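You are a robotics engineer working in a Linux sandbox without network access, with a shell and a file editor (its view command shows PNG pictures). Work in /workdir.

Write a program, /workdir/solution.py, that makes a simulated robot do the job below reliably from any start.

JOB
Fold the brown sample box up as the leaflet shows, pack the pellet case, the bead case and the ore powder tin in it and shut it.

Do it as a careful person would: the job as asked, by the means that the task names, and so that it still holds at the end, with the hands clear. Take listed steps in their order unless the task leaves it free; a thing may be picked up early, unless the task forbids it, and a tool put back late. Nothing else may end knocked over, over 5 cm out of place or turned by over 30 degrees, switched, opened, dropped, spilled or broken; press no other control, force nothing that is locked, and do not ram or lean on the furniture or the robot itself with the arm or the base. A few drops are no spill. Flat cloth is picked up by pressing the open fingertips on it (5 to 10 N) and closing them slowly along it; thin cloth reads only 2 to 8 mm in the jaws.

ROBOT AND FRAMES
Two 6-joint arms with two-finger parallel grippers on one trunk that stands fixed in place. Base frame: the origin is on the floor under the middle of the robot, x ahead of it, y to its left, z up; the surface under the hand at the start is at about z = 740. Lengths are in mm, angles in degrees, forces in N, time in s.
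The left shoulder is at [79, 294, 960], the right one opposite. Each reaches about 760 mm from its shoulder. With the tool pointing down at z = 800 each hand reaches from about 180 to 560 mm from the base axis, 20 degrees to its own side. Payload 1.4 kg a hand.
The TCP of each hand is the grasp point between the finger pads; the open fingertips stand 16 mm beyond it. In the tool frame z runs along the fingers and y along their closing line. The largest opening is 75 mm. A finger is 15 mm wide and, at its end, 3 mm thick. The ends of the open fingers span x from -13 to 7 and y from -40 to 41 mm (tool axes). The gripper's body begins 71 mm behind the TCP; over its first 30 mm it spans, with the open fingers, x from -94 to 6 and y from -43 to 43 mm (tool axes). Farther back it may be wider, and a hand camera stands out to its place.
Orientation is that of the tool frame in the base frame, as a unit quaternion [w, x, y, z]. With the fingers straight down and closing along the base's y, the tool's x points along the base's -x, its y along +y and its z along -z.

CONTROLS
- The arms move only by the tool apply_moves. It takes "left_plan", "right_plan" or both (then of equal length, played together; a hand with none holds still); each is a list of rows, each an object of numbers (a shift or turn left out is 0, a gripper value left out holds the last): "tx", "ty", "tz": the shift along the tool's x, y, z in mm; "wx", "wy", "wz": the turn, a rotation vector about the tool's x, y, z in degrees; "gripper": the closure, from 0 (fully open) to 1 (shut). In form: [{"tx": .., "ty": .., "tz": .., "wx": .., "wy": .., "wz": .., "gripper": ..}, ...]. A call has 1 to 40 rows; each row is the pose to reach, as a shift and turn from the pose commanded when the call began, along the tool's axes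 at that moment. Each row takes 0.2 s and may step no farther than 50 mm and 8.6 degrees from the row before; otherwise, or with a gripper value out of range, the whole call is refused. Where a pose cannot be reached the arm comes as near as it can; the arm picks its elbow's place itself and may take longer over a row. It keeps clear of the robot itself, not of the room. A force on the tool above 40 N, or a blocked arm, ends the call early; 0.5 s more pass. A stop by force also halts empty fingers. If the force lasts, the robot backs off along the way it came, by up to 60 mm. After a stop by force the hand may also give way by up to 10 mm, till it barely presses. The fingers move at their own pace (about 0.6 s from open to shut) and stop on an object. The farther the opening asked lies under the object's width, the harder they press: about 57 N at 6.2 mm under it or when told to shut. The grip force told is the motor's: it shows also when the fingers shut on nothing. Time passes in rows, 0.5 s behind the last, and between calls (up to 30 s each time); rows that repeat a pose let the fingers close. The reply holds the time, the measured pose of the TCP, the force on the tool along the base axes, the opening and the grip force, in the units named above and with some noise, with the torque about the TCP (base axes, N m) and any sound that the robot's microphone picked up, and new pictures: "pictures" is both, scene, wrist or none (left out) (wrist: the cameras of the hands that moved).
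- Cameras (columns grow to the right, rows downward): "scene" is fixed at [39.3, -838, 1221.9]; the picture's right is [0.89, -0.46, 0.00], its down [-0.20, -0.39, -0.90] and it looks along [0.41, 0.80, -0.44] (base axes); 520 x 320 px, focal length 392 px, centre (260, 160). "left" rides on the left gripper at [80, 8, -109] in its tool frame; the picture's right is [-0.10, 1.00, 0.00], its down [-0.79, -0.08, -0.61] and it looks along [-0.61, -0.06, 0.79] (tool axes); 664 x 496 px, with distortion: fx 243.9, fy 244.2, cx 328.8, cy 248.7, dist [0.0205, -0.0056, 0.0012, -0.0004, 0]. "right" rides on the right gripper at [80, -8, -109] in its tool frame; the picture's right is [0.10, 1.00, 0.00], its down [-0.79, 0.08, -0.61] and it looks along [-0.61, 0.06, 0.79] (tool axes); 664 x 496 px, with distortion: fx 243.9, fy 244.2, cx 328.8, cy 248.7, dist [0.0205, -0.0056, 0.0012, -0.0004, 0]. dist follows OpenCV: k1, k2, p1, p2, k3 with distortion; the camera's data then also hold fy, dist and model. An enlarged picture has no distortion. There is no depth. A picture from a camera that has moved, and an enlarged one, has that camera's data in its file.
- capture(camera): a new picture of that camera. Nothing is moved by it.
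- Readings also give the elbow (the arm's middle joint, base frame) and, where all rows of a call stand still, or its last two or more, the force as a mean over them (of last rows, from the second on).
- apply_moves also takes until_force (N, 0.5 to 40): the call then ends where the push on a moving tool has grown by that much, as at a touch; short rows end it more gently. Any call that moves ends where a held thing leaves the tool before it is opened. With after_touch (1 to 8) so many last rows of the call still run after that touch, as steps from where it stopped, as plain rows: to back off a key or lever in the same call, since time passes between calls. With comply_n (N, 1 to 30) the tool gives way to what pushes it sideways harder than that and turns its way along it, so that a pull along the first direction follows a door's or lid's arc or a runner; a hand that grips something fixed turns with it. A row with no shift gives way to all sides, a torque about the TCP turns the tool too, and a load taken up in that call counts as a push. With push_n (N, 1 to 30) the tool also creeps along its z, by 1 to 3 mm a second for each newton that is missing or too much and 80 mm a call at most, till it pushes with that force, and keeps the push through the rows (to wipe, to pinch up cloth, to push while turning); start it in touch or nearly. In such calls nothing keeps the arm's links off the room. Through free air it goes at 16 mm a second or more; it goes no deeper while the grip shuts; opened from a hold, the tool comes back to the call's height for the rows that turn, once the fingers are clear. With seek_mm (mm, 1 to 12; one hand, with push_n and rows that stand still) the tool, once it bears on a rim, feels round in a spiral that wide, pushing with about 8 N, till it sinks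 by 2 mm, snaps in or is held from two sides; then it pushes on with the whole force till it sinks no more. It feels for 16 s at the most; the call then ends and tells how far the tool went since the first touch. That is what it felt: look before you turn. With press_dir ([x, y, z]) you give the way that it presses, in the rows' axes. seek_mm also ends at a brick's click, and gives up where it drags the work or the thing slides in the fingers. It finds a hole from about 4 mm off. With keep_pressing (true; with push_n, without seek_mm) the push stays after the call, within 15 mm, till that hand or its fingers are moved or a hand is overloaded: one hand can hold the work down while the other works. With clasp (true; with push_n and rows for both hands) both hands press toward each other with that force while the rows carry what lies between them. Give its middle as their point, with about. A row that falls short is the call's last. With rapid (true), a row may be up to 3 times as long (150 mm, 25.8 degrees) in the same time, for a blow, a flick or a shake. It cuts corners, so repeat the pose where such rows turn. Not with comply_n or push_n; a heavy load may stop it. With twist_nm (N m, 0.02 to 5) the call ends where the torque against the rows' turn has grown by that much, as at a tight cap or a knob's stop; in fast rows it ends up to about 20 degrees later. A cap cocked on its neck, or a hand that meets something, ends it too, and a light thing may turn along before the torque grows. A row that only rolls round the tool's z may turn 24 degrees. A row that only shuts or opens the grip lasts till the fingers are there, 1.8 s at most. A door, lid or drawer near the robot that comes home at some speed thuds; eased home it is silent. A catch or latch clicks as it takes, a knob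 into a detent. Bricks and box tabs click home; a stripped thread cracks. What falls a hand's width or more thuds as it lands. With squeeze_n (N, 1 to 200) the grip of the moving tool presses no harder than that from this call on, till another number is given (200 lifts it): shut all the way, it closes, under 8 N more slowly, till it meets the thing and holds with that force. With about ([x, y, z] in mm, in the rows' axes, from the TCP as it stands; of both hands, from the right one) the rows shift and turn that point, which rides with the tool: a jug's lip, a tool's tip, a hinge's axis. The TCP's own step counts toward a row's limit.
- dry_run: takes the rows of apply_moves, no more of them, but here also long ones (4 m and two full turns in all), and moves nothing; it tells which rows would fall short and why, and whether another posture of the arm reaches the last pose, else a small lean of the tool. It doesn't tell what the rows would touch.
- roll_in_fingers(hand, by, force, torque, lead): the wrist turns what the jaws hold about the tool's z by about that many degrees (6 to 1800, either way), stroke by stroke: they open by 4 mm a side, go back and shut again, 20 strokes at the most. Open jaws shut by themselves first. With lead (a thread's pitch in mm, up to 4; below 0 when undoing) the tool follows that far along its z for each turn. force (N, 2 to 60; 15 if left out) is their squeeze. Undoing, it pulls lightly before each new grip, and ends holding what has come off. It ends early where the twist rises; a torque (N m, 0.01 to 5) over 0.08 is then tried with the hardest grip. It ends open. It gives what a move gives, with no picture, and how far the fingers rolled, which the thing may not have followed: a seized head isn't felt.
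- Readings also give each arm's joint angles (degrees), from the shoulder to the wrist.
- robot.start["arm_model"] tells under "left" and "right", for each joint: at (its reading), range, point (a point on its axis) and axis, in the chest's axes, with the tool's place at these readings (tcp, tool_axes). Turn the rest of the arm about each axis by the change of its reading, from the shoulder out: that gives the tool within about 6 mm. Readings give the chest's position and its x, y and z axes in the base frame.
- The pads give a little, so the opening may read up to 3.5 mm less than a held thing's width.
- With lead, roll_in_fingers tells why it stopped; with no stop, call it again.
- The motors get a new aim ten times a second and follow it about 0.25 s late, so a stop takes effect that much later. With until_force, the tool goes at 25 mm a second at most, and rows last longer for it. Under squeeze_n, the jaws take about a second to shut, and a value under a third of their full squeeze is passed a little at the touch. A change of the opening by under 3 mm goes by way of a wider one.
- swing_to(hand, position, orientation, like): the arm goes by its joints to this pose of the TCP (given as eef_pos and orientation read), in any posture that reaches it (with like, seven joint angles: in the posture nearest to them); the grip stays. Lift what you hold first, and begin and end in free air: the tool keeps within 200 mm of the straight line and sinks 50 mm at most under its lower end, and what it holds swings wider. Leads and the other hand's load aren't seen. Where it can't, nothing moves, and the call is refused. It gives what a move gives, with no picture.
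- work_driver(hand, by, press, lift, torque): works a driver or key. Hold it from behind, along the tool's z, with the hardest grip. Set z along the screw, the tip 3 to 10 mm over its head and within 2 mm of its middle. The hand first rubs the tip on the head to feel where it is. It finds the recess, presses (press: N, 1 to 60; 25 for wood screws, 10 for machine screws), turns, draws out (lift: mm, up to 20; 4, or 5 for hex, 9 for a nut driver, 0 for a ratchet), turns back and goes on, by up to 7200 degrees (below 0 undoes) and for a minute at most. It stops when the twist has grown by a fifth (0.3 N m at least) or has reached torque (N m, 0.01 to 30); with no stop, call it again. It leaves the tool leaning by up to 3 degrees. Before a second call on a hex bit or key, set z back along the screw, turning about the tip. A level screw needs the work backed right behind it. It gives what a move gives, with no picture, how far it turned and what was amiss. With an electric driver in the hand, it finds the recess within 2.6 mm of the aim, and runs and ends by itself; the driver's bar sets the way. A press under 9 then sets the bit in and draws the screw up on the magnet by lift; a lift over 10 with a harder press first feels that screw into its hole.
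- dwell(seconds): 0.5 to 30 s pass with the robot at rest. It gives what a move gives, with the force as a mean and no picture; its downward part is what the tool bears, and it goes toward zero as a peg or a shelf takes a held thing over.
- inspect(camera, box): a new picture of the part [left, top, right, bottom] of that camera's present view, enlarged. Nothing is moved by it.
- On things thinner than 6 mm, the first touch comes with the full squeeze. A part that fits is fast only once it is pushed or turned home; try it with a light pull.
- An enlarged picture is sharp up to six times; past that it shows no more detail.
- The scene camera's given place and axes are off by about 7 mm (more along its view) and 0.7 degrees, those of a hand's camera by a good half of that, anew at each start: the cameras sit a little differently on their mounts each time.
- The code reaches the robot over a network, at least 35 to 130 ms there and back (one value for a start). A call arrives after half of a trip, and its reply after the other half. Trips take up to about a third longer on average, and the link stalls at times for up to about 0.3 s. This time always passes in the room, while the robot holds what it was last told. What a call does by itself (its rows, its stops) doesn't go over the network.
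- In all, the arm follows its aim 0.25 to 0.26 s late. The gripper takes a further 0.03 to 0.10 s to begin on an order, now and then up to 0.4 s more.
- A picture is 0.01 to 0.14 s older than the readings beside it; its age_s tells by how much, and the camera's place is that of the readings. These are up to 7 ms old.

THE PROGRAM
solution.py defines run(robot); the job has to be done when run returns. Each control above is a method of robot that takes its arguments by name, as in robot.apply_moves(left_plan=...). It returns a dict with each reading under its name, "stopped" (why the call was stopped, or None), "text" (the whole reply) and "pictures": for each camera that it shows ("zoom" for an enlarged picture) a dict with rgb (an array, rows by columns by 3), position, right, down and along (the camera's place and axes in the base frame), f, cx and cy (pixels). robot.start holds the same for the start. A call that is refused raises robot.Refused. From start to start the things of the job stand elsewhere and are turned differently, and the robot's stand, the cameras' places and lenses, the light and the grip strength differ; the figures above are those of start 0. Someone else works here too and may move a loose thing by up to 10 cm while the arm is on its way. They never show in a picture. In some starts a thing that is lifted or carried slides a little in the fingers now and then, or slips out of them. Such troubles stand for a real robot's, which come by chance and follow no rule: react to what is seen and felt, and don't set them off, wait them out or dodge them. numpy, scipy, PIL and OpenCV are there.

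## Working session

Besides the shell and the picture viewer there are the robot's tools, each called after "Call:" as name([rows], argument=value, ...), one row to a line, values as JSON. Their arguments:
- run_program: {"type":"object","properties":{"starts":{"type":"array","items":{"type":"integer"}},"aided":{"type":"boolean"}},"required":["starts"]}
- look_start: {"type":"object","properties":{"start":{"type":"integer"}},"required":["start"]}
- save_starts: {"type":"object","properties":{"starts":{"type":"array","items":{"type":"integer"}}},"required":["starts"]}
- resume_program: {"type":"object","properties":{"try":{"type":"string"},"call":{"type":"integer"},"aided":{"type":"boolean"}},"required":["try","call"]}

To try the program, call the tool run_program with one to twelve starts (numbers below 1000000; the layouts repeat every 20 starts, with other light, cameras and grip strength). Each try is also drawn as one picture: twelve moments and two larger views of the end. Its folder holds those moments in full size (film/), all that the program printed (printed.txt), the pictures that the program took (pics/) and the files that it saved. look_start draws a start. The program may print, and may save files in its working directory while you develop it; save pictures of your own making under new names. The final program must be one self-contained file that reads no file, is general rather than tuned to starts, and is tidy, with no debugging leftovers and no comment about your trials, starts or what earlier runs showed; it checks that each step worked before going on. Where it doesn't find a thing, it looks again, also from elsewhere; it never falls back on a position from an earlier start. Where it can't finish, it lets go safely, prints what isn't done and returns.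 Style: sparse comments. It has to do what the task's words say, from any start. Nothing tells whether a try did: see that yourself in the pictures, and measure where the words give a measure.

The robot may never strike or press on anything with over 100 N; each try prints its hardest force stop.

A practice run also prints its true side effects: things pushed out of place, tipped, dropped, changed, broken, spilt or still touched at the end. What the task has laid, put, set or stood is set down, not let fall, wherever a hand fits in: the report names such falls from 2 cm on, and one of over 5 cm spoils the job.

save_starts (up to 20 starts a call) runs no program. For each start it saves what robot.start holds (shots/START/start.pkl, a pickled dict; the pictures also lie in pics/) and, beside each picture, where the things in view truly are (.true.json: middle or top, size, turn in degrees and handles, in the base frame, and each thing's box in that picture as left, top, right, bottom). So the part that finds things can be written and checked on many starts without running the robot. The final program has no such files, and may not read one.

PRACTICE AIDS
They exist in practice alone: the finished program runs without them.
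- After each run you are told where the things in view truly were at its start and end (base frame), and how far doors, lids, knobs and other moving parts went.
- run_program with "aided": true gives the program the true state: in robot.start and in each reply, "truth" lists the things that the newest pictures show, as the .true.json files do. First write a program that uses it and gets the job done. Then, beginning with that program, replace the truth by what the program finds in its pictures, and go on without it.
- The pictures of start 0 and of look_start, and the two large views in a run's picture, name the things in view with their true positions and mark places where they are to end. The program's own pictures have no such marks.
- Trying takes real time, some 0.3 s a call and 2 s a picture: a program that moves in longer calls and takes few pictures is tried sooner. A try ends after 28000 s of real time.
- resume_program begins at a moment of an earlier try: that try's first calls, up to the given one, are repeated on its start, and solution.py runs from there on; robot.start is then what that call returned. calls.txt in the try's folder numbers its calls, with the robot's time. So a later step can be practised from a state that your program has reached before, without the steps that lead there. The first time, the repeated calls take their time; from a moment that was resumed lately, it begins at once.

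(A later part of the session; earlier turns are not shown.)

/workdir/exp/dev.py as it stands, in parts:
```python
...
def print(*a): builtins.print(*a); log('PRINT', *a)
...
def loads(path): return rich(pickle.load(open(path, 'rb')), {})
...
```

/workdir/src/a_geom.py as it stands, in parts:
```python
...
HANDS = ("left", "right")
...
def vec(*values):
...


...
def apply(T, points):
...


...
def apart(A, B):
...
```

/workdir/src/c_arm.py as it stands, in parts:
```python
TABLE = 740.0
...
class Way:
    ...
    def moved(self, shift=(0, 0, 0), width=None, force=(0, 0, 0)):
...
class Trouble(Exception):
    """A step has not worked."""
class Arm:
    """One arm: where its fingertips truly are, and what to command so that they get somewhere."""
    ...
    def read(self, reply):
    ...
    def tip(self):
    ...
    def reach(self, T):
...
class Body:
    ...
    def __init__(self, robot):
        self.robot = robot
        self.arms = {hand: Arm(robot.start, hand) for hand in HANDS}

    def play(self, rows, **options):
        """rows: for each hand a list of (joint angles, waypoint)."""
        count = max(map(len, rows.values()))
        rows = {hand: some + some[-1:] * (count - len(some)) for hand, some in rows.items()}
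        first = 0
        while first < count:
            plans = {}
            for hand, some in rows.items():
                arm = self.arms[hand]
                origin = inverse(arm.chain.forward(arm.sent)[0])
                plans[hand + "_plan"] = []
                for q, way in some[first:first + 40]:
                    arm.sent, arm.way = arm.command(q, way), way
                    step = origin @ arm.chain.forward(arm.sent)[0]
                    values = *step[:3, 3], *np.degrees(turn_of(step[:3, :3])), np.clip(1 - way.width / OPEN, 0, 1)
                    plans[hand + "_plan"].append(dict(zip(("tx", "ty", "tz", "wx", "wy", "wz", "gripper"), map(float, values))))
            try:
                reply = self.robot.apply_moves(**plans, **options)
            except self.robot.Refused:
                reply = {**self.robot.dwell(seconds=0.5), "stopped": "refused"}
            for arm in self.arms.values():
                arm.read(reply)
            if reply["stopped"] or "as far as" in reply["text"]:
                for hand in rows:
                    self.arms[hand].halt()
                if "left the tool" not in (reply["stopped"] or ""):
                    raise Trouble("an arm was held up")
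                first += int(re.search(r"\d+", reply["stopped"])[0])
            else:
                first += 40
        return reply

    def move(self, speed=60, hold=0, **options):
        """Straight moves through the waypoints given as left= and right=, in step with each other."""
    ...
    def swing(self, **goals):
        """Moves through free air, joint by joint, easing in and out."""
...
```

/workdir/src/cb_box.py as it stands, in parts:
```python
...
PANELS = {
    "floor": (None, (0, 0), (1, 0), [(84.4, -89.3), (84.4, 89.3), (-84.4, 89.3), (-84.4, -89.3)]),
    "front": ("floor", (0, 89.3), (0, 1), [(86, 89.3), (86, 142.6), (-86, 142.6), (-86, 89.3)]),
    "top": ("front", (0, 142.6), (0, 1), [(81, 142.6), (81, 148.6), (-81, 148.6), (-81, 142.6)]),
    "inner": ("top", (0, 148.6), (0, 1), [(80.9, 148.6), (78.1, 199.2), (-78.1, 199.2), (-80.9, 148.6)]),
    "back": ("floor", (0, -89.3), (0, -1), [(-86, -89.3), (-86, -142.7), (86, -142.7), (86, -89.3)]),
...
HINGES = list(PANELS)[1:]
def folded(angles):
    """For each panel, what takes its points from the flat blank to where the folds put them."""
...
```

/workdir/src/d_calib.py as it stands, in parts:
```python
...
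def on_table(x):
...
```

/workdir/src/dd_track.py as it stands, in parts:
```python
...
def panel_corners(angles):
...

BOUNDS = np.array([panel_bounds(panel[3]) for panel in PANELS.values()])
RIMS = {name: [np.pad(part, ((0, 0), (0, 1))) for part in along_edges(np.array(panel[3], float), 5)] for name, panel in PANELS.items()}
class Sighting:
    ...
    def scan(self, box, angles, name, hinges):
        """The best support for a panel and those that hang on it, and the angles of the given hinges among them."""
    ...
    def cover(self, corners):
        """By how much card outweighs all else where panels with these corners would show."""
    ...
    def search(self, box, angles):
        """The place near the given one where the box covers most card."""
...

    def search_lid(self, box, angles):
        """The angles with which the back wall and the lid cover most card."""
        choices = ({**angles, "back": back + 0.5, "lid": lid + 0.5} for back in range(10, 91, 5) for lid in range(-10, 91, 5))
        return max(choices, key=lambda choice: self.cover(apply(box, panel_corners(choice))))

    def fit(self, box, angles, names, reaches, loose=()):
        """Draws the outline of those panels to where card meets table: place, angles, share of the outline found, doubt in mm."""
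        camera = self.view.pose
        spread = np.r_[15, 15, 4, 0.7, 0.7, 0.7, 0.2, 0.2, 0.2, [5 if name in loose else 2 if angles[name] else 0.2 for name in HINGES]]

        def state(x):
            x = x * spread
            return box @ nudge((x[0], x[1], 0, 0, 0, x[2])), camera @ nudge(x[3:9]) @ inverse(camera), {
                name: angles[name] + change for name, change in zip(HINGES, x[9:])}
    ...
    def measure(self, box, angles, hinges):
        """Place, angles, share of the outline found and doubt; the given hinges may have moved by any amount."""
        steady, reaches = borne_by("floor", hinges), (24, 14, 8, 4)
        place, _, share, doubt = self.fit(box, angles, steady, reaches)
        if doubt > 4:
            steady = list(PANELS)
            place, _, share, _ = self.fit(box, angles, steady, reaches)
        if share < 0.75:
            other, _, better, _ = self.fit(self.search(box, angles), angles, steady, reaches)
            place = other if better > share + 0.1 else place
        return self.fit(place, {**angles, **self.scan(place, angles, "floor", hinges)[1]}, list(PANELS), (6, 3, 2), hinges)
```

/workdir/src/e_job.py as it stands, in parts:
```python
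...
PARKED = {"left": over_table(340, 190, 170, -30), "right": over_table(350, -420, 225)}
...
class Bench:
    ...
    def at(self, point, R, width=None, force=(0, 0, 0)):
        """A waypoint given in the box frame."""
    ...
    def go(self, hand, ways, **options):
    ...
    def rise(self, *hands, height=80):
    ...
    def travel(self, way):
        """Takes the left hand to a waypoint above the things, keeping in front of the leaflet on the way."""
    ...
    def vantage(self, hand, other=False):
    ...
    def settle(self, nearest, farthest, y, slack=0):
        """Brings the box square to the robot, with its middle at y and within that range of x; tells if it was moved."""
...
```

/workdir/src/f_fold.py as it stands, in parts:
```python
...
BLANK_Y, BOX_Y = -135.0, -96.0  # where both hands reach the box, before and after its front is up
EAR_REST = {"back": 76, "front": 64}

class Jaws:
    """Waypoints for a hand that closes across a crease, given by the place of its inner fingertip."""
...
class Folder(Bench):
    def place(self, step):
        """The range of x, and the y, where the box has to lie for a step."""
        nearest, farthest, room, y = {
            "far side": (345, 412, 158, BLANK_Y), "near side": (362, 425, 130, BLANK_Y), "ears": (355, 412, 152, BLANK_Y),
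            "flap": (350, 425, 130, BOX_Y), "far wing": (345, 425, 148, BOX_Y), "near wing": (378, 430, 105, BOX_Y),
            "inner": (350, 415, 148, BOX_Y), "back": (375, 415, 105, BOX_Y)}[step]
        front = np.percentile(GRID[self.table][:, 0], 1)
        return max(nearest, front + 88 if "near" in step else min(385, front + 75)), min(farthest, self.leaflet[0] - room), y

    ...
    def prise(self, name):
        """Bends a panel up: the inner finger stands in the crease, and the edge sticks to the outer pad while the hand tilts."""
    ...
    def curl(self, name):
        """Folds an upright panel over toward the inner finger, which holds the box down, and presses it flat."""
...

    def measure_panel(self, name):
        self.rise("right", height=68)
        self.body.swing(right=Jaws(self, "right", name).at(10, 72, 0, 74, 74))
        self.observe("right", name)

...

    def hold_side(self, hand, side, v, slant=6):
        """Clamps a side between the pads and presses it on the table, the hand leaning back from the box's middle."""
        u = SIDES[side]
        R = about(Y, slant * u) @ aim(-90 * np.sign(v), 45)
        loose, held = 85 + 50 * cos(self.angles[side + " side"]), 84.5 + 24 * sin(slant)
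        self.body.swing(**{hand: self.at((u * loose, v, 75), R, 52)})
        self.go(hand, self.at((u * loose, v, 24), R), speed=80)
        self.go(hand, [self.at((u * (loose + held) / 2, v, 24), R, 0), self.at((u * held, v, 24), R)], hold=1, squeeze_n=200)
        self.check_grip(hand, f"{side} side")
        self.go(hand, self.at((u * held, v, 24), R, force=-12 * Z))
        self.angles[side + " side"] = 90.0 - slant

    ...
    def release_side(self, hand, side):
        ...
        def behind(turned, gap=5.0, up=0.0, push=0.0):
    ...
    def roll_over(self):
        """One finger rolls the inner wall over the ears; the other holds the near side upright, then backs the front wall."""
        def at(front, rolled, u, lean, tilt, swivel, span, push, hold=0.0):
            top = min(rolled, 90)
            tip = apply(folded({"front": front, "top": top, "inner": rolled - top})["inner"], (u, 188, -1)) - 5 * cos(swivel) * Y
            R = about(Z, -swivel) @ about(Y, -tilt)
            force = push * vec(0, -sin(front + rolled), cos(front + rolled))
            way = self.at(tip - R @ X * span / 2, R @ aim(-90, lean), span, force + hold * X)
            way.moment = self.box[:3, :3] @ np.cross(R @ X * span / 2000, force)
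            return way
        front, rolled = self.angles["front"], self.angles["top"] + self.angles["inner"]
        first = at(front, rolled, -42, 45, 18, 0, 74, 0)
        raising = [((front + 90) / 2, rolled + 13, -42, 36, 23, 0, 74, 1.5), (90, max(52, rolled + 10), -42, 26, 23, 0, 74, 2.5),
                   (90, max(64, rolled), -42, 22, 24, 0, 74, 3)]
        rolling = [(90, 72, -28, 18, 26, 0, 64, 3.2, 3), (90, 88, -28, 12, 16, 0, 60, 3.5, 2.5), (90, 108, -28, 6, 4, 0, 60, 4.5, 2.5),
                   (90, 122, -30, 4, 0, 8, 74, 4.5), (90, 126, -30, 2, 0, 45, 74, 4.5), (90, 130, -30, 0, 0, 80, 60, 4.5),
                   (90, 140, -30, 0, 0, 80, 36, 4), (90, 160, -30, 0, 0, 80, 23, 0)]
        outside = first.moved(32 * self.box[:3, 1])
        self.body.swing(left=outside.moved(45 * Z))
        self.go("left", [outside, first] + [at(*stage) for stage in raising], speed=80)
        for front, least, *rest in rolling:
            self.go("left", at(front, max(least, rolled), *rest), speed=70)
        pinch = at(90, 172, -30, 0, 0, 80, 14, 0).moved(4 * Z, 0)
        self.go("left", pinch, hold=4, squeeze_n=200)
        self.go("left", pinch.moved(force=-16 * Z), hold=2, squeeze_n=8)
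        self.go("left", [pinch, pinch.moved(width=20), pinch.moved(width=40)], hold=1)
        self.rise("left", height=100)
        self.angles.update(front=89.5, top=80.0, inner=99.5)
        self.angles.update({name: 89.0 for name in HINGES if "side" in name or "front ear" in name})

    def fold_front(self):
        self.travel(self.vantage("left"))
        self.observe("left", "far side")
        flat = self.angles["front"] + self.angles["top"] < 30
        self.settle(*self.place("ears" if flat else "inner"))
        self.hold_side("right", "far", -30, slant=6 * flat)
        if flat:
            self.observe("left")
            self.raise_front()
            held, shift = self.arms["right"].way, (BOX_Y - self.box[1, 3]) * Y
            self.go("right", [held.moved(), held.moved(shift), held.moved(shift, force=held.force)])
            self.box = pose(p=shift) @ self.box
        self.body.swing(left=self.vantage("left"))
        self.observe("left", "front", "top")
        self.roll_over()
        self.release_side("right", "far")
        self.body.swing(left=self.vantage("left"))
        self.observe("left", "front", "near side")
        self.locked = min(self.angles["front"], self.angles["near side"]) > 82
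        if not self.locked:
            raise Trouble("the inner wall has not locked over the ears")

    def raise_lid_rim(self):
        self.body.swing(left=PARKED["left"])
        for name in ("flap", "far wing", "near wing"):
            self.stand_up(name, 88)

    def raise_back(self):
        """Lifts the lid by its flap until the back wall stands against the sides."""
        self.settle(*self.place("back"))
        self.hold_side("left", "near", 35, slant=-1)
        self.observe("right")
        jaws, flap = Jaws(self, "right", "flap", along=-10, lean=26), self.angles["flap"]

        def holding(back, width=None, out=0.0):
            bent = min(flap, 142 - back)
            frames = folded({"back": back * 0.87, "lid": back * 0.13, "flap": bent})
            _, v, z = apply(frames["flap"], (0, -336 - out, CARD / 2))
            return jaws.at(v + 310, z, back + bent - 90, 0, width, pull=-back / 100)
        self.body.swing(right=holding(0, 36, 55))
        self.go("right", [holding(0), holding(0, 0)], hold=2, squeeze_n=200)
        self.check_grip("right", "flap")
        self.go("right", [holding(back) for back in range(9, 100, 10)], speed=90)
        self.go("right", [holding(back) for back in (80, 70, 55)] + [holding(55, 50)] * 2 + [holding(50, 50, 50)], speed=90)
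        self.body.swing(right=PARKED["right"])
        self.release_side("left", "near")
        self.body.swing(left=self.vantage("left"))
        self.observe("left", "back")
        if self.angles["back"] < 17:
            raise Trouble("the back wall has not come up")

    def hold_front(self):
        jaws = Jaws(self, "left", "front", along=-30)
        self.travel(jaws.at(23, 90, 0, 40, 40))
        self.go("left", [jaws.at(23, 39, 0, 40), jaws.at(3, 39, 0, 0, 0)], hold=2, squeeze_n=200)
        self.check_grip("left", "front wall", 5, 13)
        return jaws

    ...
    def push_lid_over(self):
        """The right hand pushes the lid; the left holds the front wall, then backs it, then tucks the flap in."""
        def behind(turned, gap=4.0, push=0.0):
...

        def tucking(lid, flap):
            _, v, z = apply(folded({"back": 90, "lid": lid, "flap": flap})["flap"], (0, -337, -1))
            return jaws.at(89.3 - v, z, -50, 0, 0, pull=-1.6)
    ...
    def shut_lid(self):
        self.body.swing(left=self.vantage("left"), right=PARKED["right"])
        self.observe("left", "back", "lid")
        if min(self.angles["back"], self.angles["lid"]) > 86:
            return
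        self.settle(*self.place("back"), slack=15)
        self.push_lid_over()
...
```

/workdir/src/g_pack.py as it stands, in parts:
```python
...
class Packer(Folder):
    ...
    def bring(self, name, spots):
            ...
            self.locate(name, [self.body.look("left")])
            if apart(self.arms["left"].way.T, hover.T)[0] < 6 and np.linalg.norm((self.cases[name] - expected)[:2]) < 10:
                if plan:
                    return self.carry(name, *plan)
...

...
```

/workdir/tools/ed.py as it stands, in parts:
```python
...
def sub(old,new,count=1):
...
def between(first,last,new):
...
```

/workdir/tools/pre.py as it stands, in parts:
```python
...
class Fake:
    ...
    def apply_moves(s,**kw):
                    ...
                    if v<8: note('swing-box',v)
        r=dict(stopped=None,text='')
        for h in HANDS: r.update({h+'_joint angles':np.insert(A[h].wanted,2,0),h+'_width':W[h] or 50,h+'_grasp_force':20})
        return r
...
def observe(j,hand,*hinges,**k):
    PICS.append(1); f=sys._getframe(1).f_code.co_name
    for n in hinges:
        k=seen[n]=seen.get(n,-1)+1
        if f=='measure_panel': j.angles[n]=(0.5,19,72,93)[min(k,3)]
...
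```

View /workdir/pics/v.png

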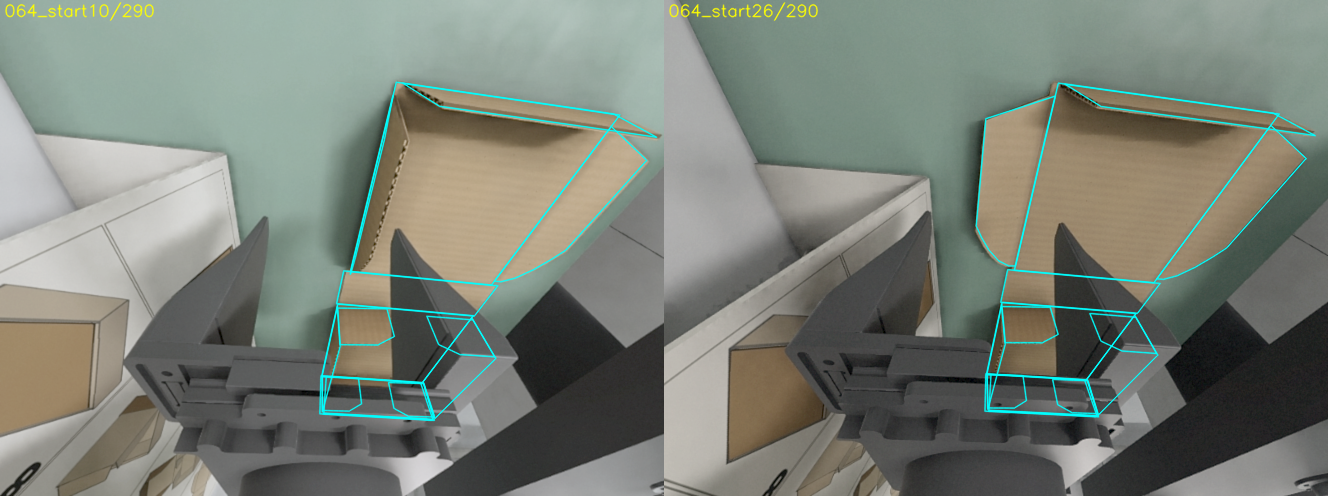

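```bash
cd /workdir && cat > /tmp/t.py <<'E'
exec(open('/workdir/tools/vlib.py').read())
import glob
for run in ('064_start19','064_start10','064_start26'):
  f=sorted(glob.glob(f'runs/{run}/state_3[0-9][0-9].pkl'))[0]; J=loads(f); a=J.arms['left']; print(run,a.errors[0],a.chain.limits[3:].ravel())
  for x in (370,400,430):
    J.box=on_table(vec(x,-96,0))
    for along,lean in ((-30,0),(-30,15),(-15,15),(-15,25)):
        jaws=Jaws(J,'left','front',along=along,lean=lean); out=[]
        for w in (jaws.at(23,90,0,40,40),jaws.at(-2,46,-45,-28),jaws.at(18,63,-50,0),jaws.at(-40,110,-50,0)):
            q,m=a.reach(w.T); out.append(f'{q[3]:.0f},{q[4]:.0f},{q[5]:.0f} m{m:.0f}')
        if run[-2:]=='19' or any(not o.endswith('m0') for o in out): print(x,along,lean,*out,sep=' | ')
E
python3 /tmp/t.py
```

```text
064_start19 [-1.7  0.3 -1.  -0.  -3.2  2.6] [ -88.   88.    2.  178. -118.  118.]
370 | -30 | 0 | 73,92,36 m0 | 13,52,33 m0 | 7,48,35 m0 | 21,45,25 m0
370 | -30 | 15 | 51,102,39 m0 | -13,64,43 m0 | -19,61,47 m0 | -6,55,39 m0
370 | -15 | 15 | 49,102,41 m0 | -15,65,44 m0 | -21,61,48 m0 | -8,56,40 m0
370 | -15 | 25 | 37,110,42 m0 | -29,74,50 m0 | -36,72,53 m0 | -24,65,47 m0
400 | -30 | 0 | 84,92,34 m0 | 19,52,31 m0 | 13,48,33 m0 | 27,45,24 m0
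400 | -30 | 15 | 54,102,37 m0 | -8,63,42 m0 | -14,59,45 m0 | -2,54,37 m0
400 | -15 | 15 | 52,102,38 m0 | -10,63,42 m0 | -17,60,46 m0 | -4,55,38 m0
400 | -15 | 25 | 39,109,39 m0 | -25,73,48 m0 | -31,70,51 m0 | -20,63,45 m0
430 | -30 | 0 | 86,92,33 m11 | 26,51,29 m0 | 20,47,31 m0 | 33,45,22 m0
430 | -30 | 15 | 60,101,35 m0 | -3,61,40 m0 | -9,58,43 m0 | 2,53,36 m0
430 | -15 | 15 | 57,101,36 m0 | -5,62,41 m0 | -12,59,44 m0 | -0,54,37 m0
430 | -15 | 25 | 41,108,37 m0 | -21,71,46 m0 | -27,68,50 m0 | -17,62,44 m0
064_start10 [-0.1 -0.2  0.1  0.8 -0.9  2. ] [ -88.   88.    2.  178. -118.  118.]
430 | -30 | 0 | 77,91,33 m11 | 26,50,29 m0 | 20,45,31 m0 | 32,43,22 m0
064_start26 [ 0.4 -0.1 -0.2  2.2  1.5 -0.8] [ -88.   88.    2.  178. -118.  118.]
430 | -30 | 0 | 77,88,36 m10 | 24,47,31 m0 | 19,42,34 m0 | 31,40,25 m0
```

```bash
cd /workdir && PYTHONPATH=tools python3 - <<'E'
from ed import *
between('''    def search_lid(self, box, angles):''','''    def fit(self, box, angles, names''','''    def search_lid(self, box, angles):
        """Of the ways in which the back wall and the lid can come to rest, the one that covers most card."""
        choices = ({**angles, "back": back, "lid": lid} for back, lid in LID_RESTS)
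        return max(choices, key=lambda choice: self.cover(apply(box, panel_corners(choice))))

''')
sub('''BOUNDS = np.array(''','''LID_RESTS = np.vstack([np.linspace((90, 91), (90, 61), 4), np.linspace((50, 55), (44, 1), 14), np.linspace((44, -2), (1, -2), 18)])
BOUNDS = np.array(''')
sub('''        return self.fit(place, {**angles, **self.scan(place, angles, "floor", hinges)[1]}, list(PANELS), (6, 3, 2), hinges)''',
'''        scanned = hinges
        if "lid" in hinges:
            angles, scanned = self.search_lid(place, angles), ()
        return self.fit(place, {**angles, **self.scan(place, angles, "floor", scanned)[1]}, list(PANELS), (6, 3, 2), hinges)''')
sub('''        return max(nearest, front + 88 if "near" in step else min(385, front + 75)), min(farthest, self.leaflet[0] - room), y''',
'''        nearest = max(nearest, front + 90 if "near" in step or step == "ears" else min(385, front + 75))
        return nearest, min(max(farthest, nearest + 18), self.leaflet[0] - room), y''')
between('''    def measure_panel(self, name):''','''    def hold_side(''','''    def measure_panel(self, name, inside=10):
        self.rise("right", height=68)
        self.body.swing(right=Jaws(self, "right", name).at(inside, 72, 0, 74, 74))
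        self.observe("right", name)

    def stand_up(self, name, least=PRISED):
        """Works a side, wing or flap until it rests at that angle or more."""
        for stroke in range(9):
            if self.angles[name] < least and (self.settle(*self.place(name), slack=6 * bool(stroke)) or not stroke):
                self.measure_panel(name)
            if self.angles[name] < PRISED:
                self.prise(name)
            elif self.angles[name] < least:
                self.curl(name)
                self.measure_panel(name, inside=112)
            if self.angles[name] >= least:
                return
            self.measure_panel(name)
        raise Trouble(f"the {name} does not stay up")

    def raise_sides(self):
        self.travel(PARKED["left"])
        for name in ("far side", "near side"):
            self.stand_up(name)

''')
sub('''EAR_REST = {''','''PRISED = 55  # a panel that rests at this angle has been creased past upright
EAR_REST = {''')
between('''        rolling = [(90, 72, -28''','''    def fold_front(self):''','''        rolling = [(90, 72, -28, 18, 26, 0, 64, 3.2, 3), (90, 88, -28, 12, 16, 0, 60, 3.5, 2.5), (90, 108, -28, 6, 4, 0, 60, 4.5, 2.5),
                   (90, 122, -30, 4, 0, 8, 74, 4.5), (90, 126, -30, 2, 0, 45, 74, 4.5), (90, 130, -28, 0, 0, 80, 60, 4.5),
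                   (90, 140, -24, 2, 0, 84, 38, 4)]
        outside = first.moved(32 * self.box[:3, 1])
        self.body.swing(left=outside.moved(45 * Z))
        self.go("left", [outside, first] + [at(*stage) for stage in raising], speed=80)
        self.angles.update(front=50.0, top=50.0, inner=45.0)  # as they spring back unless the tabs catch
        self.go("left", [at(front, max(least, rolled), *rest) for front, least, *rest in rolling], speed=70)
        deep, pinch, clicks = at(90, 158, -20, 4, 0, 86, 30, 0), at(90, 172, -20, 4, 0, 86, 14, 0).moved(width=0), self.body.clicks
        for press in (6, 10, 12):
            self.go("left", [deep, deep.moved(force=-press * Z)], hold=1)
            self.go("left", pinch, hold=5, squeeze_n=200)
            self.go("left", pinch.moved(force=-14 * Z), hold=2, squeeze_n=8)
            self.go("left", [pinch, pinch.moved(width=20), pinch.moved(width=30)], hold=1)
            if self.body.clicks > clicks:
                self.angles.update(front=89.5, top=80.0, inner=99.5)
                self.angles.update({name: 90.0 for name in HINGES if "side" in name or "front ear" in name})
                self.locked = True
                break
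        self.go("left", pinch.moved(width=44), hold=1)
        self.rise("left", height=100)

''')
sub('''    def fold_front(self):
        self.travel''','''    def fold_front(self):
        if self.locked:
            return
        self.travel''')
sub('''        self.observe("left", "front", "near side")
        self.locked = min(self.angles["front"], self.angles["near side"]) > 82
        if not self.locked:
            raise Trouble("the inner wall has not locked over the ears")
''','''        if not self.locked:
            self.observe("left", "front", "near side", "far side")
            raise Trouble("the inner wall has not locked over the ears")
        self.observe("left")
''')
sub('''        for name in ("flap", "far wing", "near wing"):
            self.stand_up(name, 88)''','''        self.stand_up("flap")  # creased no farther, so that it presses on the inner wall and holds the lid
        self.stand_up("far wing", 88)
        self.stand_up("near wing", 88)''')
sub('''        self.observe("left", "back")
        if self''','''        self.observe("left", "back", "lid")
        if self''')
sub('''        self.body.swing(right=PARKED["right"])
        self.release_side("left", "near")''','''        self.angles.update(back=24.0, lid=-2.0, flap=flap - 3)
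        self.body.swing(right=PARKED["right"])
        self.release_side("left", "near")''')
sub('''Jaws(self, "left", "front", along=-30)''','''Jaws(self, "left", "front", along=-28, lean=14)''')
between('''        def tucking(lid, flap):''',None,'''        def tucking(lid, flap, gap=1.0):
            _, v, z = apply(folded({"back": 90, "lid": lid, "flap": flap})["flap"], (0, -339, -gap))
            return jaws.at(89.3 - v, z, -50, 0, 0, pull=min(0, self.angles["flap"] - flap) / 18)
        jaws, right = self.hold_front(), self.arms["right"]
        self.go("left", jaws.at(3, 39, 0, 0, press=6))
        first = self.angles["back"] + self.angles["lid"]
        start, waiting = behind(first, 25).moved(-45 * self.box[:3, 1]), jaws.at(-38, 100, -50, 0, 0)
        self.body.swing(right=start.moved(100 * Z))
        self.go("right", [start, behind(first, 25)])
        self.go("right", [behind(turned, 6, 0.8) for turned in np.linspace(first, 108, 9)], speed=90)
        self.go("left", [jaws.at(3, 39, 0, 0), jaws.at(-2, 42, -5, -18, 18), jaws.at(-2, 44, -20, -28, 28),
                         jaws.at(-2, 46, -45, -28, pull=-0.7)])
        self.go("right", [behind(turned, push=1.2) for turned in (120, 132, 145)])
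        self.go("left", [jaws.at(-12, 50, -45, -28), jaws.at(-18, 75, -50, -28), waiting])
        for flap in (110, 118, 126):
            self.go("right", behind(160, push=1.2))
            if apart(right.tip(), right.way.T)[0] > 18:
                break
            self.go("left", [tucking(70, 40, 10), tucking(70, 70, 4), tucking(70, 90), tucking(71, flap)])
            self.body.move(left=tucking(78, flap - 2), right=behind(170, push=1.5), speed=30)
            self.go("left", [jaws.at(-20, 80, -50, 0), waiting])
            self.go("right", [behind(180, 2, 2), behind(180, 2, 5)])
            if right.tip()[2, 3] < TABLE + 63:
                break
        self.go("right", [behind(180, 2), behind(172, 2), behind(150, 2), behind(135, 10)], speed=40)

    def lid_is_shut(self):
        self.body.swing(left=self.vantage("left"), right=PARKED["right"])
        self.observe("left", "back", "lid")
        return self.angles["lid"] > 86

    def shut_lid(self):
        if self.attempt and self.lid_is_shut():
            return
        self.settle(*self.place("back"), slack=15)
        self.push_lid_over()
        if not self.lid_is_shut():
            raise Trouble("the lid is not shut")
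''')
sub('''        self.arms = {hand: Arm(robot.start, hand) for hand in HANDS}
''','''        self.arms = {hand: Arm(robot.start, hand) for hand in HANDS}
        self.clicks = 0
''')
sub('''            if reply["stopped"] or "as far as" in reply["text"]:''','''            self.clicks += "".join(re.findall("heard:.*", reply["text"])).count("click")
            if reply["stopped"] or "as far as" in reply["text"]:''')
sub('''                if "left the tool" not in (reply["stopped"] or ""):
                    raise Trouble("an arm was held up")
                first += int(re.search(r"\\d+", reply["stopped"])[0])''','''                losses += 1
                if losses > 3 or "left the tool" not in (reply["stopped"] or ""):
                    raise Trouble("an arm was held up")
                first += int(re.search(r"\\d+", reply["stopped"])[0]) - 1''')
sub('''        first = 0
        while first''','''        first = losses = 0
        while first''')
sub('''            if apart(self.arms["left"].way.T, hover.T)[0] < 6 and np.linalg.norm((self.cases[name] - expected)[:2]) < 10:
''','''            if np.linalg.norm((self.cases[name] - expected)[:2]) < 10:
                if apart(self.arms["left"].way.T, hover.T)[0] > 6:
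                    self.travel(hover)
''')
sub('''    for n in hinges:
        k=seen''','''    if f=='lid_is_shut': j.angles.update(back=90,lid=91)
    for n in hinges:
        k=seen''')
sub("r=dict(stopped=None,text='')","r=dict(stopped=None,text='heard: click')")
E
grep -h "heard" runs/06[34]*/out.txt | sed 's/#[0-9]* //; s/:[0-9]* >>//' | sort | uniq -c; python3 tools/pre.py 3,6,10,19 fold_ears
```

```text
      7    roll_over  ['heard: click, click']
layout 3 [ 655. -140.  740.] 315.0 295.0
    bead case -> [ 400.  -132.    38.2] lean 18
    ore powder tin -> [437.9 -64.5 105.9] lean 30
    pellet case -> [364.  -65.   99.8] lean 18
   t [19, 40, 67, 160, 254, 330, 477, 533, 598, 643] calls 238 pics 67
    fold_front:249>roll_over:218 miss -9
    fold_front:249>roll_over:221 miss -12
    fold_front:249>roll_over:222 miss -12
    fold_front:249>roll_over:223 miss -12
    fold_front:249>roll_over:224 miss -12
    fold_front:249>roll_over:230 miss -12
    fold_front:249>roll_over:231>rise:49 miss -12
    raise_lid_rim:261>stand_up:103>prise:79 miss -6
    raise_back:278 miss -5
    raise_back:279 miss -3
    shut_lid:349>push_lid_over:322 miss -5
layout 6 [ 507.5 -135.   740. ] 175.0 300.0
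    bead case -> [ 390.2 -132.    37.4] lean 18
    ore powder tin -> [426.2 -65.   41.1] lean 18
    pellet case -> [354.2 -65.   98.9] lean 18
   t [20, 40, 67, 160, 267, 343, 536, 575, 639, 683] calls 254 pics 70
    fold_front:249>roll_over:221 miss -6
    fold_front:249>roll_over:222 miss -6
    fold_front:249>roll_over:223 miss -6
    fold_front:249>roll_over:224 miss -6
    fold_front:249>roll_over:230 miss -6
    fold_front:249>roll_over:231>rise:49 miss -6
    raise_back:278 miss -5
    raise_back:279 miss -3
    shut_lid:349>push_lid_over:322 miss -5
layout 10 [ 557.5 -135.   740. ] 220.0 295.0
    bead case -> [ 404.  -132.    38.5] lean 18
    ore powder tin -> [440.  -65.   42.2] lean 18
    pellet case -> [368.  -65.  100.2] lean 18
   t [20, 39, 66, 144, 238, 313, 477, 516, 579, 624] calls 230 pics 66
    fold_front:249>roll_over:218 miss -5
    fold_front:249>roll_over:221 miss -8
    fold_front:249>roll_over:222 miss -8
    fold_front:249>roll_over:223 miss -8
    fold_front:249>roll_over:224 miss -8
    fold_front:249>roll_over:230 miss -8
    fold_front:249>roll_over:231>rise:49 miss -8
    raise_lid_rim:261>stand_up:103>prise:79 miss -4
    raise_back:278 miss -5
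    raise_back:279 miss -3
    pack:155>bring:93>travel:115 miss -3
    pack:155>bring:99>carry:105 leaflet 4
    pack:155>bring:99>carry:106 leaflet 4
    pack:155>bring:99>carry:116 leaflet 4
    shut_lid:349>push_lid_over:322 miss -5
layout 19 [ 612.5 -280.   740. ] 265.0 155.0
    pellet case -> [510.   95.   65.5] lean 18
    bead case -> [570.   50.   63.9] lean 18
    bead case -> [ 378.5 -132.    36.4] lean 18
    DRAW ore powder tin [525.   5. -22.]
    ore powder tin -> [414.5 -65.   40.2] lean 18
    pellet case -> [342.5 -65.   53.7] lean 18
   t [23, 73, 100, 179, 272, 348, 495, 535, 598, 642] calls 241 pics 71
    fold_front:249>roll_over:218 miss -5
    fold_front:249>roll_over:221 miss -9
    fold_front:249>roll_over:222 miss -9
    fold_front:249>roll_over:223 miss -9
    fold_front:249>roll_over:224 miss -9
    fold_front:249>roll_over:230 miss -9
    fold_front:249>roll_over:231>rise:49 miss -9
    raise_back:278 miss -6
    raise_back:279 miss -3
    pack:155>bring:93>travel:115 miss -2
    shut_lid:349>push_lid_over:322 miss -5
```

```bash
cd /workdir && PYTHONPATH=tools python3 - <<'E'
from ed import *
sub("(90, 130, -28, 0, 0, 80, 60, 4.5)","(90, 130, -28, 0, 0, 78, 60, 4.5)")
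sub("(90, 140, -24, 2, 0, 84, 38, 4)","(90, 140, -24, 0, 0, 78, 38, 4)")
sub("at(90, 158, -20, 4, 0, 86, 30, 0), at(90, 172, -20, 4, 0, 86, 14, 0)","at(90, 158, -18, 0, 0, 78, 30, 0), at(90, 172, -18, 0, 0, 78, 14, 0)")
between('''            if self.body.clicks > clicks:''','''    def fold_front(self):''','''            if self.body.clicks >= clicks + 2:
                self.note_locked()
                break
        self.go("left", pinch.moved(width=44), hold=1)
        self.rise("left", height=100)

    def note_locked(self):
        self.locked = True
        self.angles.update({name: 90.0 for name in HINGES if "side" in name or "front" in name}, top=80.0, inner=99.0)

''')
sub('''        if not self.locked:
            self.observe("left", "front", "near side", "far side")
            raise Trouble("the inner wall has not locked over the ears")
''','''        if not self.locked:
            self.observe("left", "front", "near side", "far side")
            if min(self.angles["front"], self.angles["near side"]) < 84:
                raise Trouble("the inner wall has not locked over the ears")
            self.note_locked()
''')
sub('along=-10, lean=26), self.angles["flap"]','along=-10, lean=20), self.angles["flap"]')
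E
python3 tools/pre.py 3,6 fold_front | grep -v "\->.*lean"
```

```text
layout 3 [ 655. -140.  740.] 315.0 295.0
   t [19, 40, 67, 160, 254, 330, 477, 532, 598, 642] calls 238 pics 67
    fold_front:251>roll_over:221 miss -3
    fold_front:251>roll_over:222 miss -3
    fold_front:251>roll_over:223 miss -3
    fold_front:251>roll_over:224 miss -3
    fold_front:251>roll_over:228 miss -3
    fold_front:251>roll_over:229>rise:49 miss -3
    raise_lid_rim:265>stand_up:103>prise:79 miss -6
    raise_back:282 miss -10
    raise_back:283 miss -8
    shut_lid:353>push_lid_over:326 miss -5
layout 6 [ 507.5 -135.   740. ] 175.0 300.0
   t [20, 40, 67, 160, 267, 342, 536, 575, 638, 683] calls 254 pics 70
    raise_back:282 miss -10
    raise_back:283 miss -8
    shut_lid:353>push_lid_over:326 miss -5
```

```bash
cd /workdir && PYTHONPATH=tools python3 - <<'E'
from ed import *
sub('along=-10, lean=20), self.angles["flap"]','along=-10, lean=31), self.angles["flap"]')
E
python3 tools/pre.py 3,6 raise_back | grep -v "\->.*lean"
cat > exp/full.py <<'E'
MAXFAIL = 4
PEEK = {'push_lid_over': 'scene'}
E
cat tools/mk.sh; tools/mk.sh full
```

```text
layout 3 [ 655. -140.  740.] 315.0 295.0
   t [19, 40, 67, 160, 254, 330, 477, 533, 599, 643] calls 238 pics 67
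    shut_lid:353>push_lid_over:326 miss -5
layout 6 [ 507.5 -135.   740. ] 175.0 300.0
   t [20, 40, 67, 160, 267, 342, 536, 575, 639, 683] calls 254 pics 70
    shut_lid:353>push_lid_over:326 miss -5
#!/bin/bash
cd /workdir; cat src/*.py exp/dev.py exp/$1.py > solution.py; python3 -m py_compile solution.py; date +%T
07:35:29
```

Call:
run_program(starts=[23,34,5,19,26,10,8,16,9,15], aided=true)

```text
start 23: the program ran to its end; ended at 292 s after 156 calls; force stops 0; side effects: none; picture: runs/065_start23/film.png
truly, at the start (base frame, mm): brown sample box middle [512.0, -112.0, 741.0], turned 178.0 degrees; pellet case middle [517.0, 240.0, 749.0], turned 109.0 degrees; brown sample box inside top [512.0, -113.0, 743.0], turned 178.0 degrees; bead case middle [412.0, 196.0, 749.0], turned 153.0 degrees; ore powder tin middle [668.0, 239.0, 749.0], turned 126.0 degrees; brown sample box right side middle [402.0, -108.0, 741.0], turned to -0.0 degrees (shut 90.0, open 0.0); brown sample box right front ear middle [405.0, 7.0, 741.0], turned to -0.0 degrees (shut 90.0, open 0.0); brown sample box right back ear middle [398.0, -223.0, 741.0], turned to 0.0 degrees (shut 90.0, open 0.0); brown sample box inner wall middle [518.0, 63.0, 741.0], turned to -0.0 degrees (shut 90.0, open 0.0); brown sample box wall top middle [517.0, 34.0, 741.0], turned to -0.0 degrees (shut 90.0, open 0.0); brown sample box front wall middle [516.0, 4.0, 741.0], turned to -0.0 degrees (shut 90.0, open 0.0); brown sample box back wall middle [508.0, -227.0, 741.0], turned to -0.0 degrees (shut 90.0, open 0.0); brown sample box right lid wing middle [405.0, -338.0, 741.0], turned to 0.0 degrees (shut 90.0, open 0.0); brown sample box lid middle [505.0, -338.0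, 741.0], turned to 0.0 degrees (shut 90.0, open 0.0)
truly, at the end (base frame, mm): brown sample box middle [399.0, -121.0, 741.0], turned -175.0 degrees; pellet case middle [517.0, 240.0, 749.0], turned 109.0 degrees; brown sample box inside top [399.0, -123.0, 743.0], turned -175.0 degrees; bead case middle [412.0, 196.0, 749.0], turned 153.0 degrees; ore powder tin middle [668.0, 239.0, 749.0], turned 126.0 degrees; brown sample box left front ear middle [481.0, 2.0, 766.0], turned to -0.9 degrees (shut 90.0, open 0.0); brown sample box back wall middle [410.0, -236.0, 741.0], turned to 0.0 degrees (shut 90.0, open 0.0); brown sample box lid middle [420.0, -346.0, 741.0], turned to -0.0 degrees (shut 90.0, open 0.0); brown sample box right back ear middle [342.0, -213.0, 776.0], turned to 88.6 degrees (shut 90.0, open 0.0); brown sample box left back ear middle [503.0, -227.0, 766.0], turned to -1.0 degrees (shut 90.0, open 0.0); brown sample box front wall middle [388.0, -6.0, 742.0], turned to 0.2 degrees (shut 90.0, open 0.0); brown sample box wall top middle [385.0, 24.0, 742.0], turned to -0.1 degrees (shut 90.0, open 0.0); brown sample box left side middle [492.0, -112.0, 766.0], turned to 69.4 degrees (shut 90.0, open 0.0); brown sample box inner wall middle [382.0, 53.0, 742.0], turned to 0.1 degrees (shut 90.0, open 0.0); brown sample box left lid wing middle [520.0, -340.0, 742.0], turned to 0.6 degrees (shut 90.0, open 0.0); brown sample box right lid wing middle [321.0, -359.0, 742.0], turned to 0.3 degrees (shut 90.0, open 0.0)
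truly, parts that move: brown sample box right side turns from 90 (shut) to 0 (open) degrees: -0 at the start, -0 to 127.6 on the way, 70.2 at the end; brown sample box right front ear turns from 90 (shut) to 0 (open) degrees: -0 at the start, -0 to 0.1 on the way, 0.1 at the end; brown sample box right back ear turns from 90 (shut) to 0 (open) degrees: 0 at the start, -0.1 to 171 on the way, 88.6 at the end; brown sample box inner wall turns from 90 (shut) to 0 (open) degrees: -0 at the start, -0 to 0.3 on the way, 0.1 at the end; brown sample box wall top turns from 90 (shut) to 0 (open) degrees: -0 at the start, -0.2 to -0 on the way, -0.1 at the end; brown sample box front wall turns from 90 (shut) to 0 (open) degrees: -0 at the start, -0 to 0.5 on the way, 0.2 at the end; brown sample box back wall turns from 90 (shut) to 0 (open) degrees: -0 at the start, -0.4 to 0.2 on the way, 0 at the end; brown sample box right lid wing turns from 90 (shut) to 0 (open) degrees: 0 at the start, 0 to 0.3 on the way, 0.3 at the end
While folding the ears in: an arm was held up.
While folding the ears in: the left hand cannot reach [531. -89. 815.].
While folding the ears in: the left hand cannot reach [531. -89. 815.].
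While folding the ears in: the left hand cannot reach [531. -89. 815.].

start 34: the program ran to its end; ended at 1153 s after 630 calls; force stops 0; side effects: none; picture: runs/065_start34/film.png
truly, at the start (base frame, mm): brown sample box middle [463.0, -212.0, 741.0], turned -175.0 degrees; pellet case middle [642.0, 76.0, 749.0], turned 87.0 degrees; brown sample box inside top [464.0, -214.0, 743.0], turned -175.0 degrees; bead case middle [344.0, 21.0, 749.0], turned 95.0 degrees; ore powder tin middle [525.0, 55.0, 749.0], turned 178.0 degrees; clean marker middle [323.0, 450.0, 749.0], turned -90.0 degrees; brown sample box right side middle [353.0, -221.0, 741.0], turned to -0.0 degrees (shut 90.0, open 0.0); brown sample box right front ear middle [344.0, -107.0, 741.0], turned to -0.0 degrees (shut 90.0, open 0.0); brown sample box right back ear middle [363.0, -336.0, 741.0], turned to 0.0 degrees (shut 90.0, open 0.0); brown sample box front wall middle [454.0, -97.0, 741.0], turned to -0.0 degrees (shut 90.0, open 0.0); brown sample box back wall middle [473.0, -328.0, 741.0], turned to -0.0 degrees (shut 90.0, open 0.0); brown sample box wall top middle [452.0, -67.0, 741.0], turned to -0.0 degrees (shut 90.0, open 0.0); brown sample box inner wall middle [449.0, -38.0, 741.0], turned to -0.0 degrees (shut 90.0, open 0.0); cloth tray middle [506.0, 429.0, 755.0], turned -90.0 degrees; brown sample box right lid wing middle [382.0, -449.0, 741.0], turned to 0.0 degrees (shut 90.0, open 0.0); brown sample box left side middle [574.0, -203.0, 741.0], turned to -0.0 degrees (shut 90.0, open 0.0)
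truly, at the end (base frame, mm): brown sample box middle [412.0, 13.0, 741.0], turned -170.0 degrees; pellet case middle [380.0, 6.0, 752.0], turned 125.0 degrees; brown sample box inside top [413.0, 11.0, 743.0], turned -170.0 degrees; bead case middle [426.0, -39.0, 752.0], turned 129.0 degrees; ore powder tin middle [459.0, -2.0, 752.0], turned 165.0 degrees; brown sample box right lid wing middle [354.0, -149.0, 865.0], turned to 70.6 degrees (shut 90.0, open 0.0); brown sample box lid middle [442.0, -149.0, 853.0], turned to 19.8 degrees (shut 90.0, open 0.0); brown sample box lid flap middle [446.0, -170.0, 944.0], turned to 71.8 degrees (shut 90.0, open 0.0); brown sample box right side middle [329.0, -2.0, 768.0], turned to 88.4 degrees (shut 90.0, open 0.0); brown sample box right back ear middle [374.0, -82.0, 769.0], turned to 88.5 degrees (shut 90.0, open 0.0); brown sample box wall top middle [397.0, 98.0, 795.0], turned to 77.3 degrees (shut 90.0, open 0.0); brown sample box left back ear middle [482.0, -62.0, 768.0], turned to 88.1 degrees (shut 90.0, open 0.0); brown sample box back wall middle [432.0, -93.0, 760.0], turned to 43.7 degrees (shut 90.0, open 0.0); brown sample box inner wall middle [397.0, 94.0, 770.0], turned to 101.7 degrees (shut 90.0, open 0.0); brown sample box left side middle [495.0, 28.0, 768.0], turned to 90.4 degrees (shut 90.0, open 0.0); brown sample box front wall middle [396.0, 101.0, 768.0], turned to 89.6 degrees (shut 90.0, open 0.0)
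truly, parts that move: brown sample box right side turns from 90 (shut) to 0 (open) degrees: -0 at the start, -0 to 134.6 on the way, 88.4 at the end; brown sample box right front ear turns from 90 (shut) to 0 (open) degrees: -0 at the start, -0.3 to 152 on the way, 89.9 at the end; brown sample box right back ear turns from 90 (shut) to 0 (open) degrees: 0 at the start, -0.5 to 170.4 on the way, 88.5 at the end; brown sample box front wall turns from 90 (shut) to 0 (open) degrees: -0 at the start, -0.1 to 90.5 on the way, 89.6 at the end; brown sample box back wall turns from 90 (shut) to 0 (open) degrees: -0 at the start, -1 to 90.7 on the way, 43.7 at the end; brown sample box wall top turns from 90 (shut) to 0 (open) degrees: -0 at the start, -0.2 to 95.4 on the way, 77.3 at the end; brown sample box inner wall turns from 90 (shut) to 0 (open) degrees: -0 at the start, -0 to 111.3 on the way, 101.7 at the end; brown sample box right lid wing turns from 90 (shut) to 0 (open) degrees: 0 at the start, 0 to 145.6 on the way, 70.6 at the end
While shutting the lid: the lid is not shut.
While shutting the lid: the lid is not shut.
While shutting the lid: the lid is not shut.
While shutting the lid: the lid is not shut.

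start 5: the program ran to its end; ended at 1214 s after 616 calls; force stops 0; side effects: none; picture: runs/065_start5/film.png
truly, at the start (base frame, mm): brown sample box middle [477.0, -184.0, 741.0], turned 172.0 degrees; pellet case middle [463.0, 121.0, 749.0], turned -35.0 degrees; brown sample box inside top [477.0, -185.0, 743.0], turned 172.0 degrees; bead case middle [695.0, 146.0, 749.0], turned -158.0 degrees; ore powder tin middle [605.0, 78.0, 749.0], turned -90.0 degrees; brown sample box right side middle [368.0, -169.0, 741.0], turned to -0.0 degrees (shut 90.0, open 0.0); brown sample box right front ear middle [384.0, -55.0, 741.0], turned to -0.0 degrees (shut 90.0, open 0.0); brown sample box right back ear middle [352.0, -283.0, 741.0], turned to 0.0 degrees (shut 90.0, open 0.0); brown sample box front wall middle [493.0, -69.0, 741.0], turned to -0.0 degrees (shut 90.0, open 0.0); brown sample box wall top middle [497.0, -39.0, 741.0], turned to -0.0 degrees (shut 90.0, open 0.0); brown sample box inner wall middle [501.0, -10.0, 741.0], turned to -0.0 degrees (shut 90.0, open 0.0); brown sample box back wall middle [461.0, -298.0, 741.0], turned to -0.0 degrees (shut 90.0, open 0.0); brown sample box right lid wing middle [347.0, -398.0, 741.0], turned to 0.0 degrees (shut 90.0, open 0.0); brown sample box left side middle [587.0, -199.0, 741.0], turned to -0.0 degrees (shut 90.0, open 0.0); brown sample box left front ear middle [603.0, -85.0, 741.0], turned to -0.0 degrees (shut 90.0, open 0.0); clean marker middle [373.0, 500.0, 749.0], turned -90.0 degrees
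truly, at the end (base frame, mm): brown sample box middle [399.0, -104.0, 741.0], turned 178.0 degrees; brown sample box wall top middle [402.0, -18.0, 795.0], turned to 80.7 degrees (shut 90.0, open 0.0); brown sample box lid middle [399.0, -111.0, 791.0], turned to 94.4 degrees (shut 90.0, open 0.0); brown sample box inner wall middle [402.0, -22.0, 769.0], turned to 98.4 degrees (shut 90.0, open 0.0); brown sample box front wall middle [402.0, -15.0, 768.0], turned to 89.5 degrees (shut 90.0, open 0.0); brown sample box lid flap middle [402.0, -27.0, 766.0], turned to 85.4 degrees (shut 90.0, open 0.0); brown sample box right front ear middle [347.0, -17.0, 768.0], turned to 89.6 degrees (shut 90.0, open 0.0); brown sample box right lid wing middle [321.0, -106.0, 770.0], turned to 93.7 degrees (shut 90.0, open 0.0); brown sample box right side middle [315.0, -102.0, 768.0], turned to 89.8 degrees (shut 90.0, open 0.0); brown sample box left side middle [483.0, -107.0, 768.0], turned to 90.6 degrees (shut 90.0, open 0.0); brown sample box back wall middle [396.0, -194.0, 768.0], turned to 87.8 degrees (shut 90.0, open 0.0); brown sample box right back ear middle [342.0, -189.0, 768.0], turned to 89.5 degrees (shut 90.0, open 0.0); sample box leaflet middle [726.0, -180.0, 885.0], turned -90.0 degrees; chute middle [393.0, -723.0, 765.0], turned -90.0 degrees; chute middle [478.0, -723.0, 765.0], turned 90.0 degrees; chute middle [393.0, -771.0, 765.0], turned -90.0 degrees
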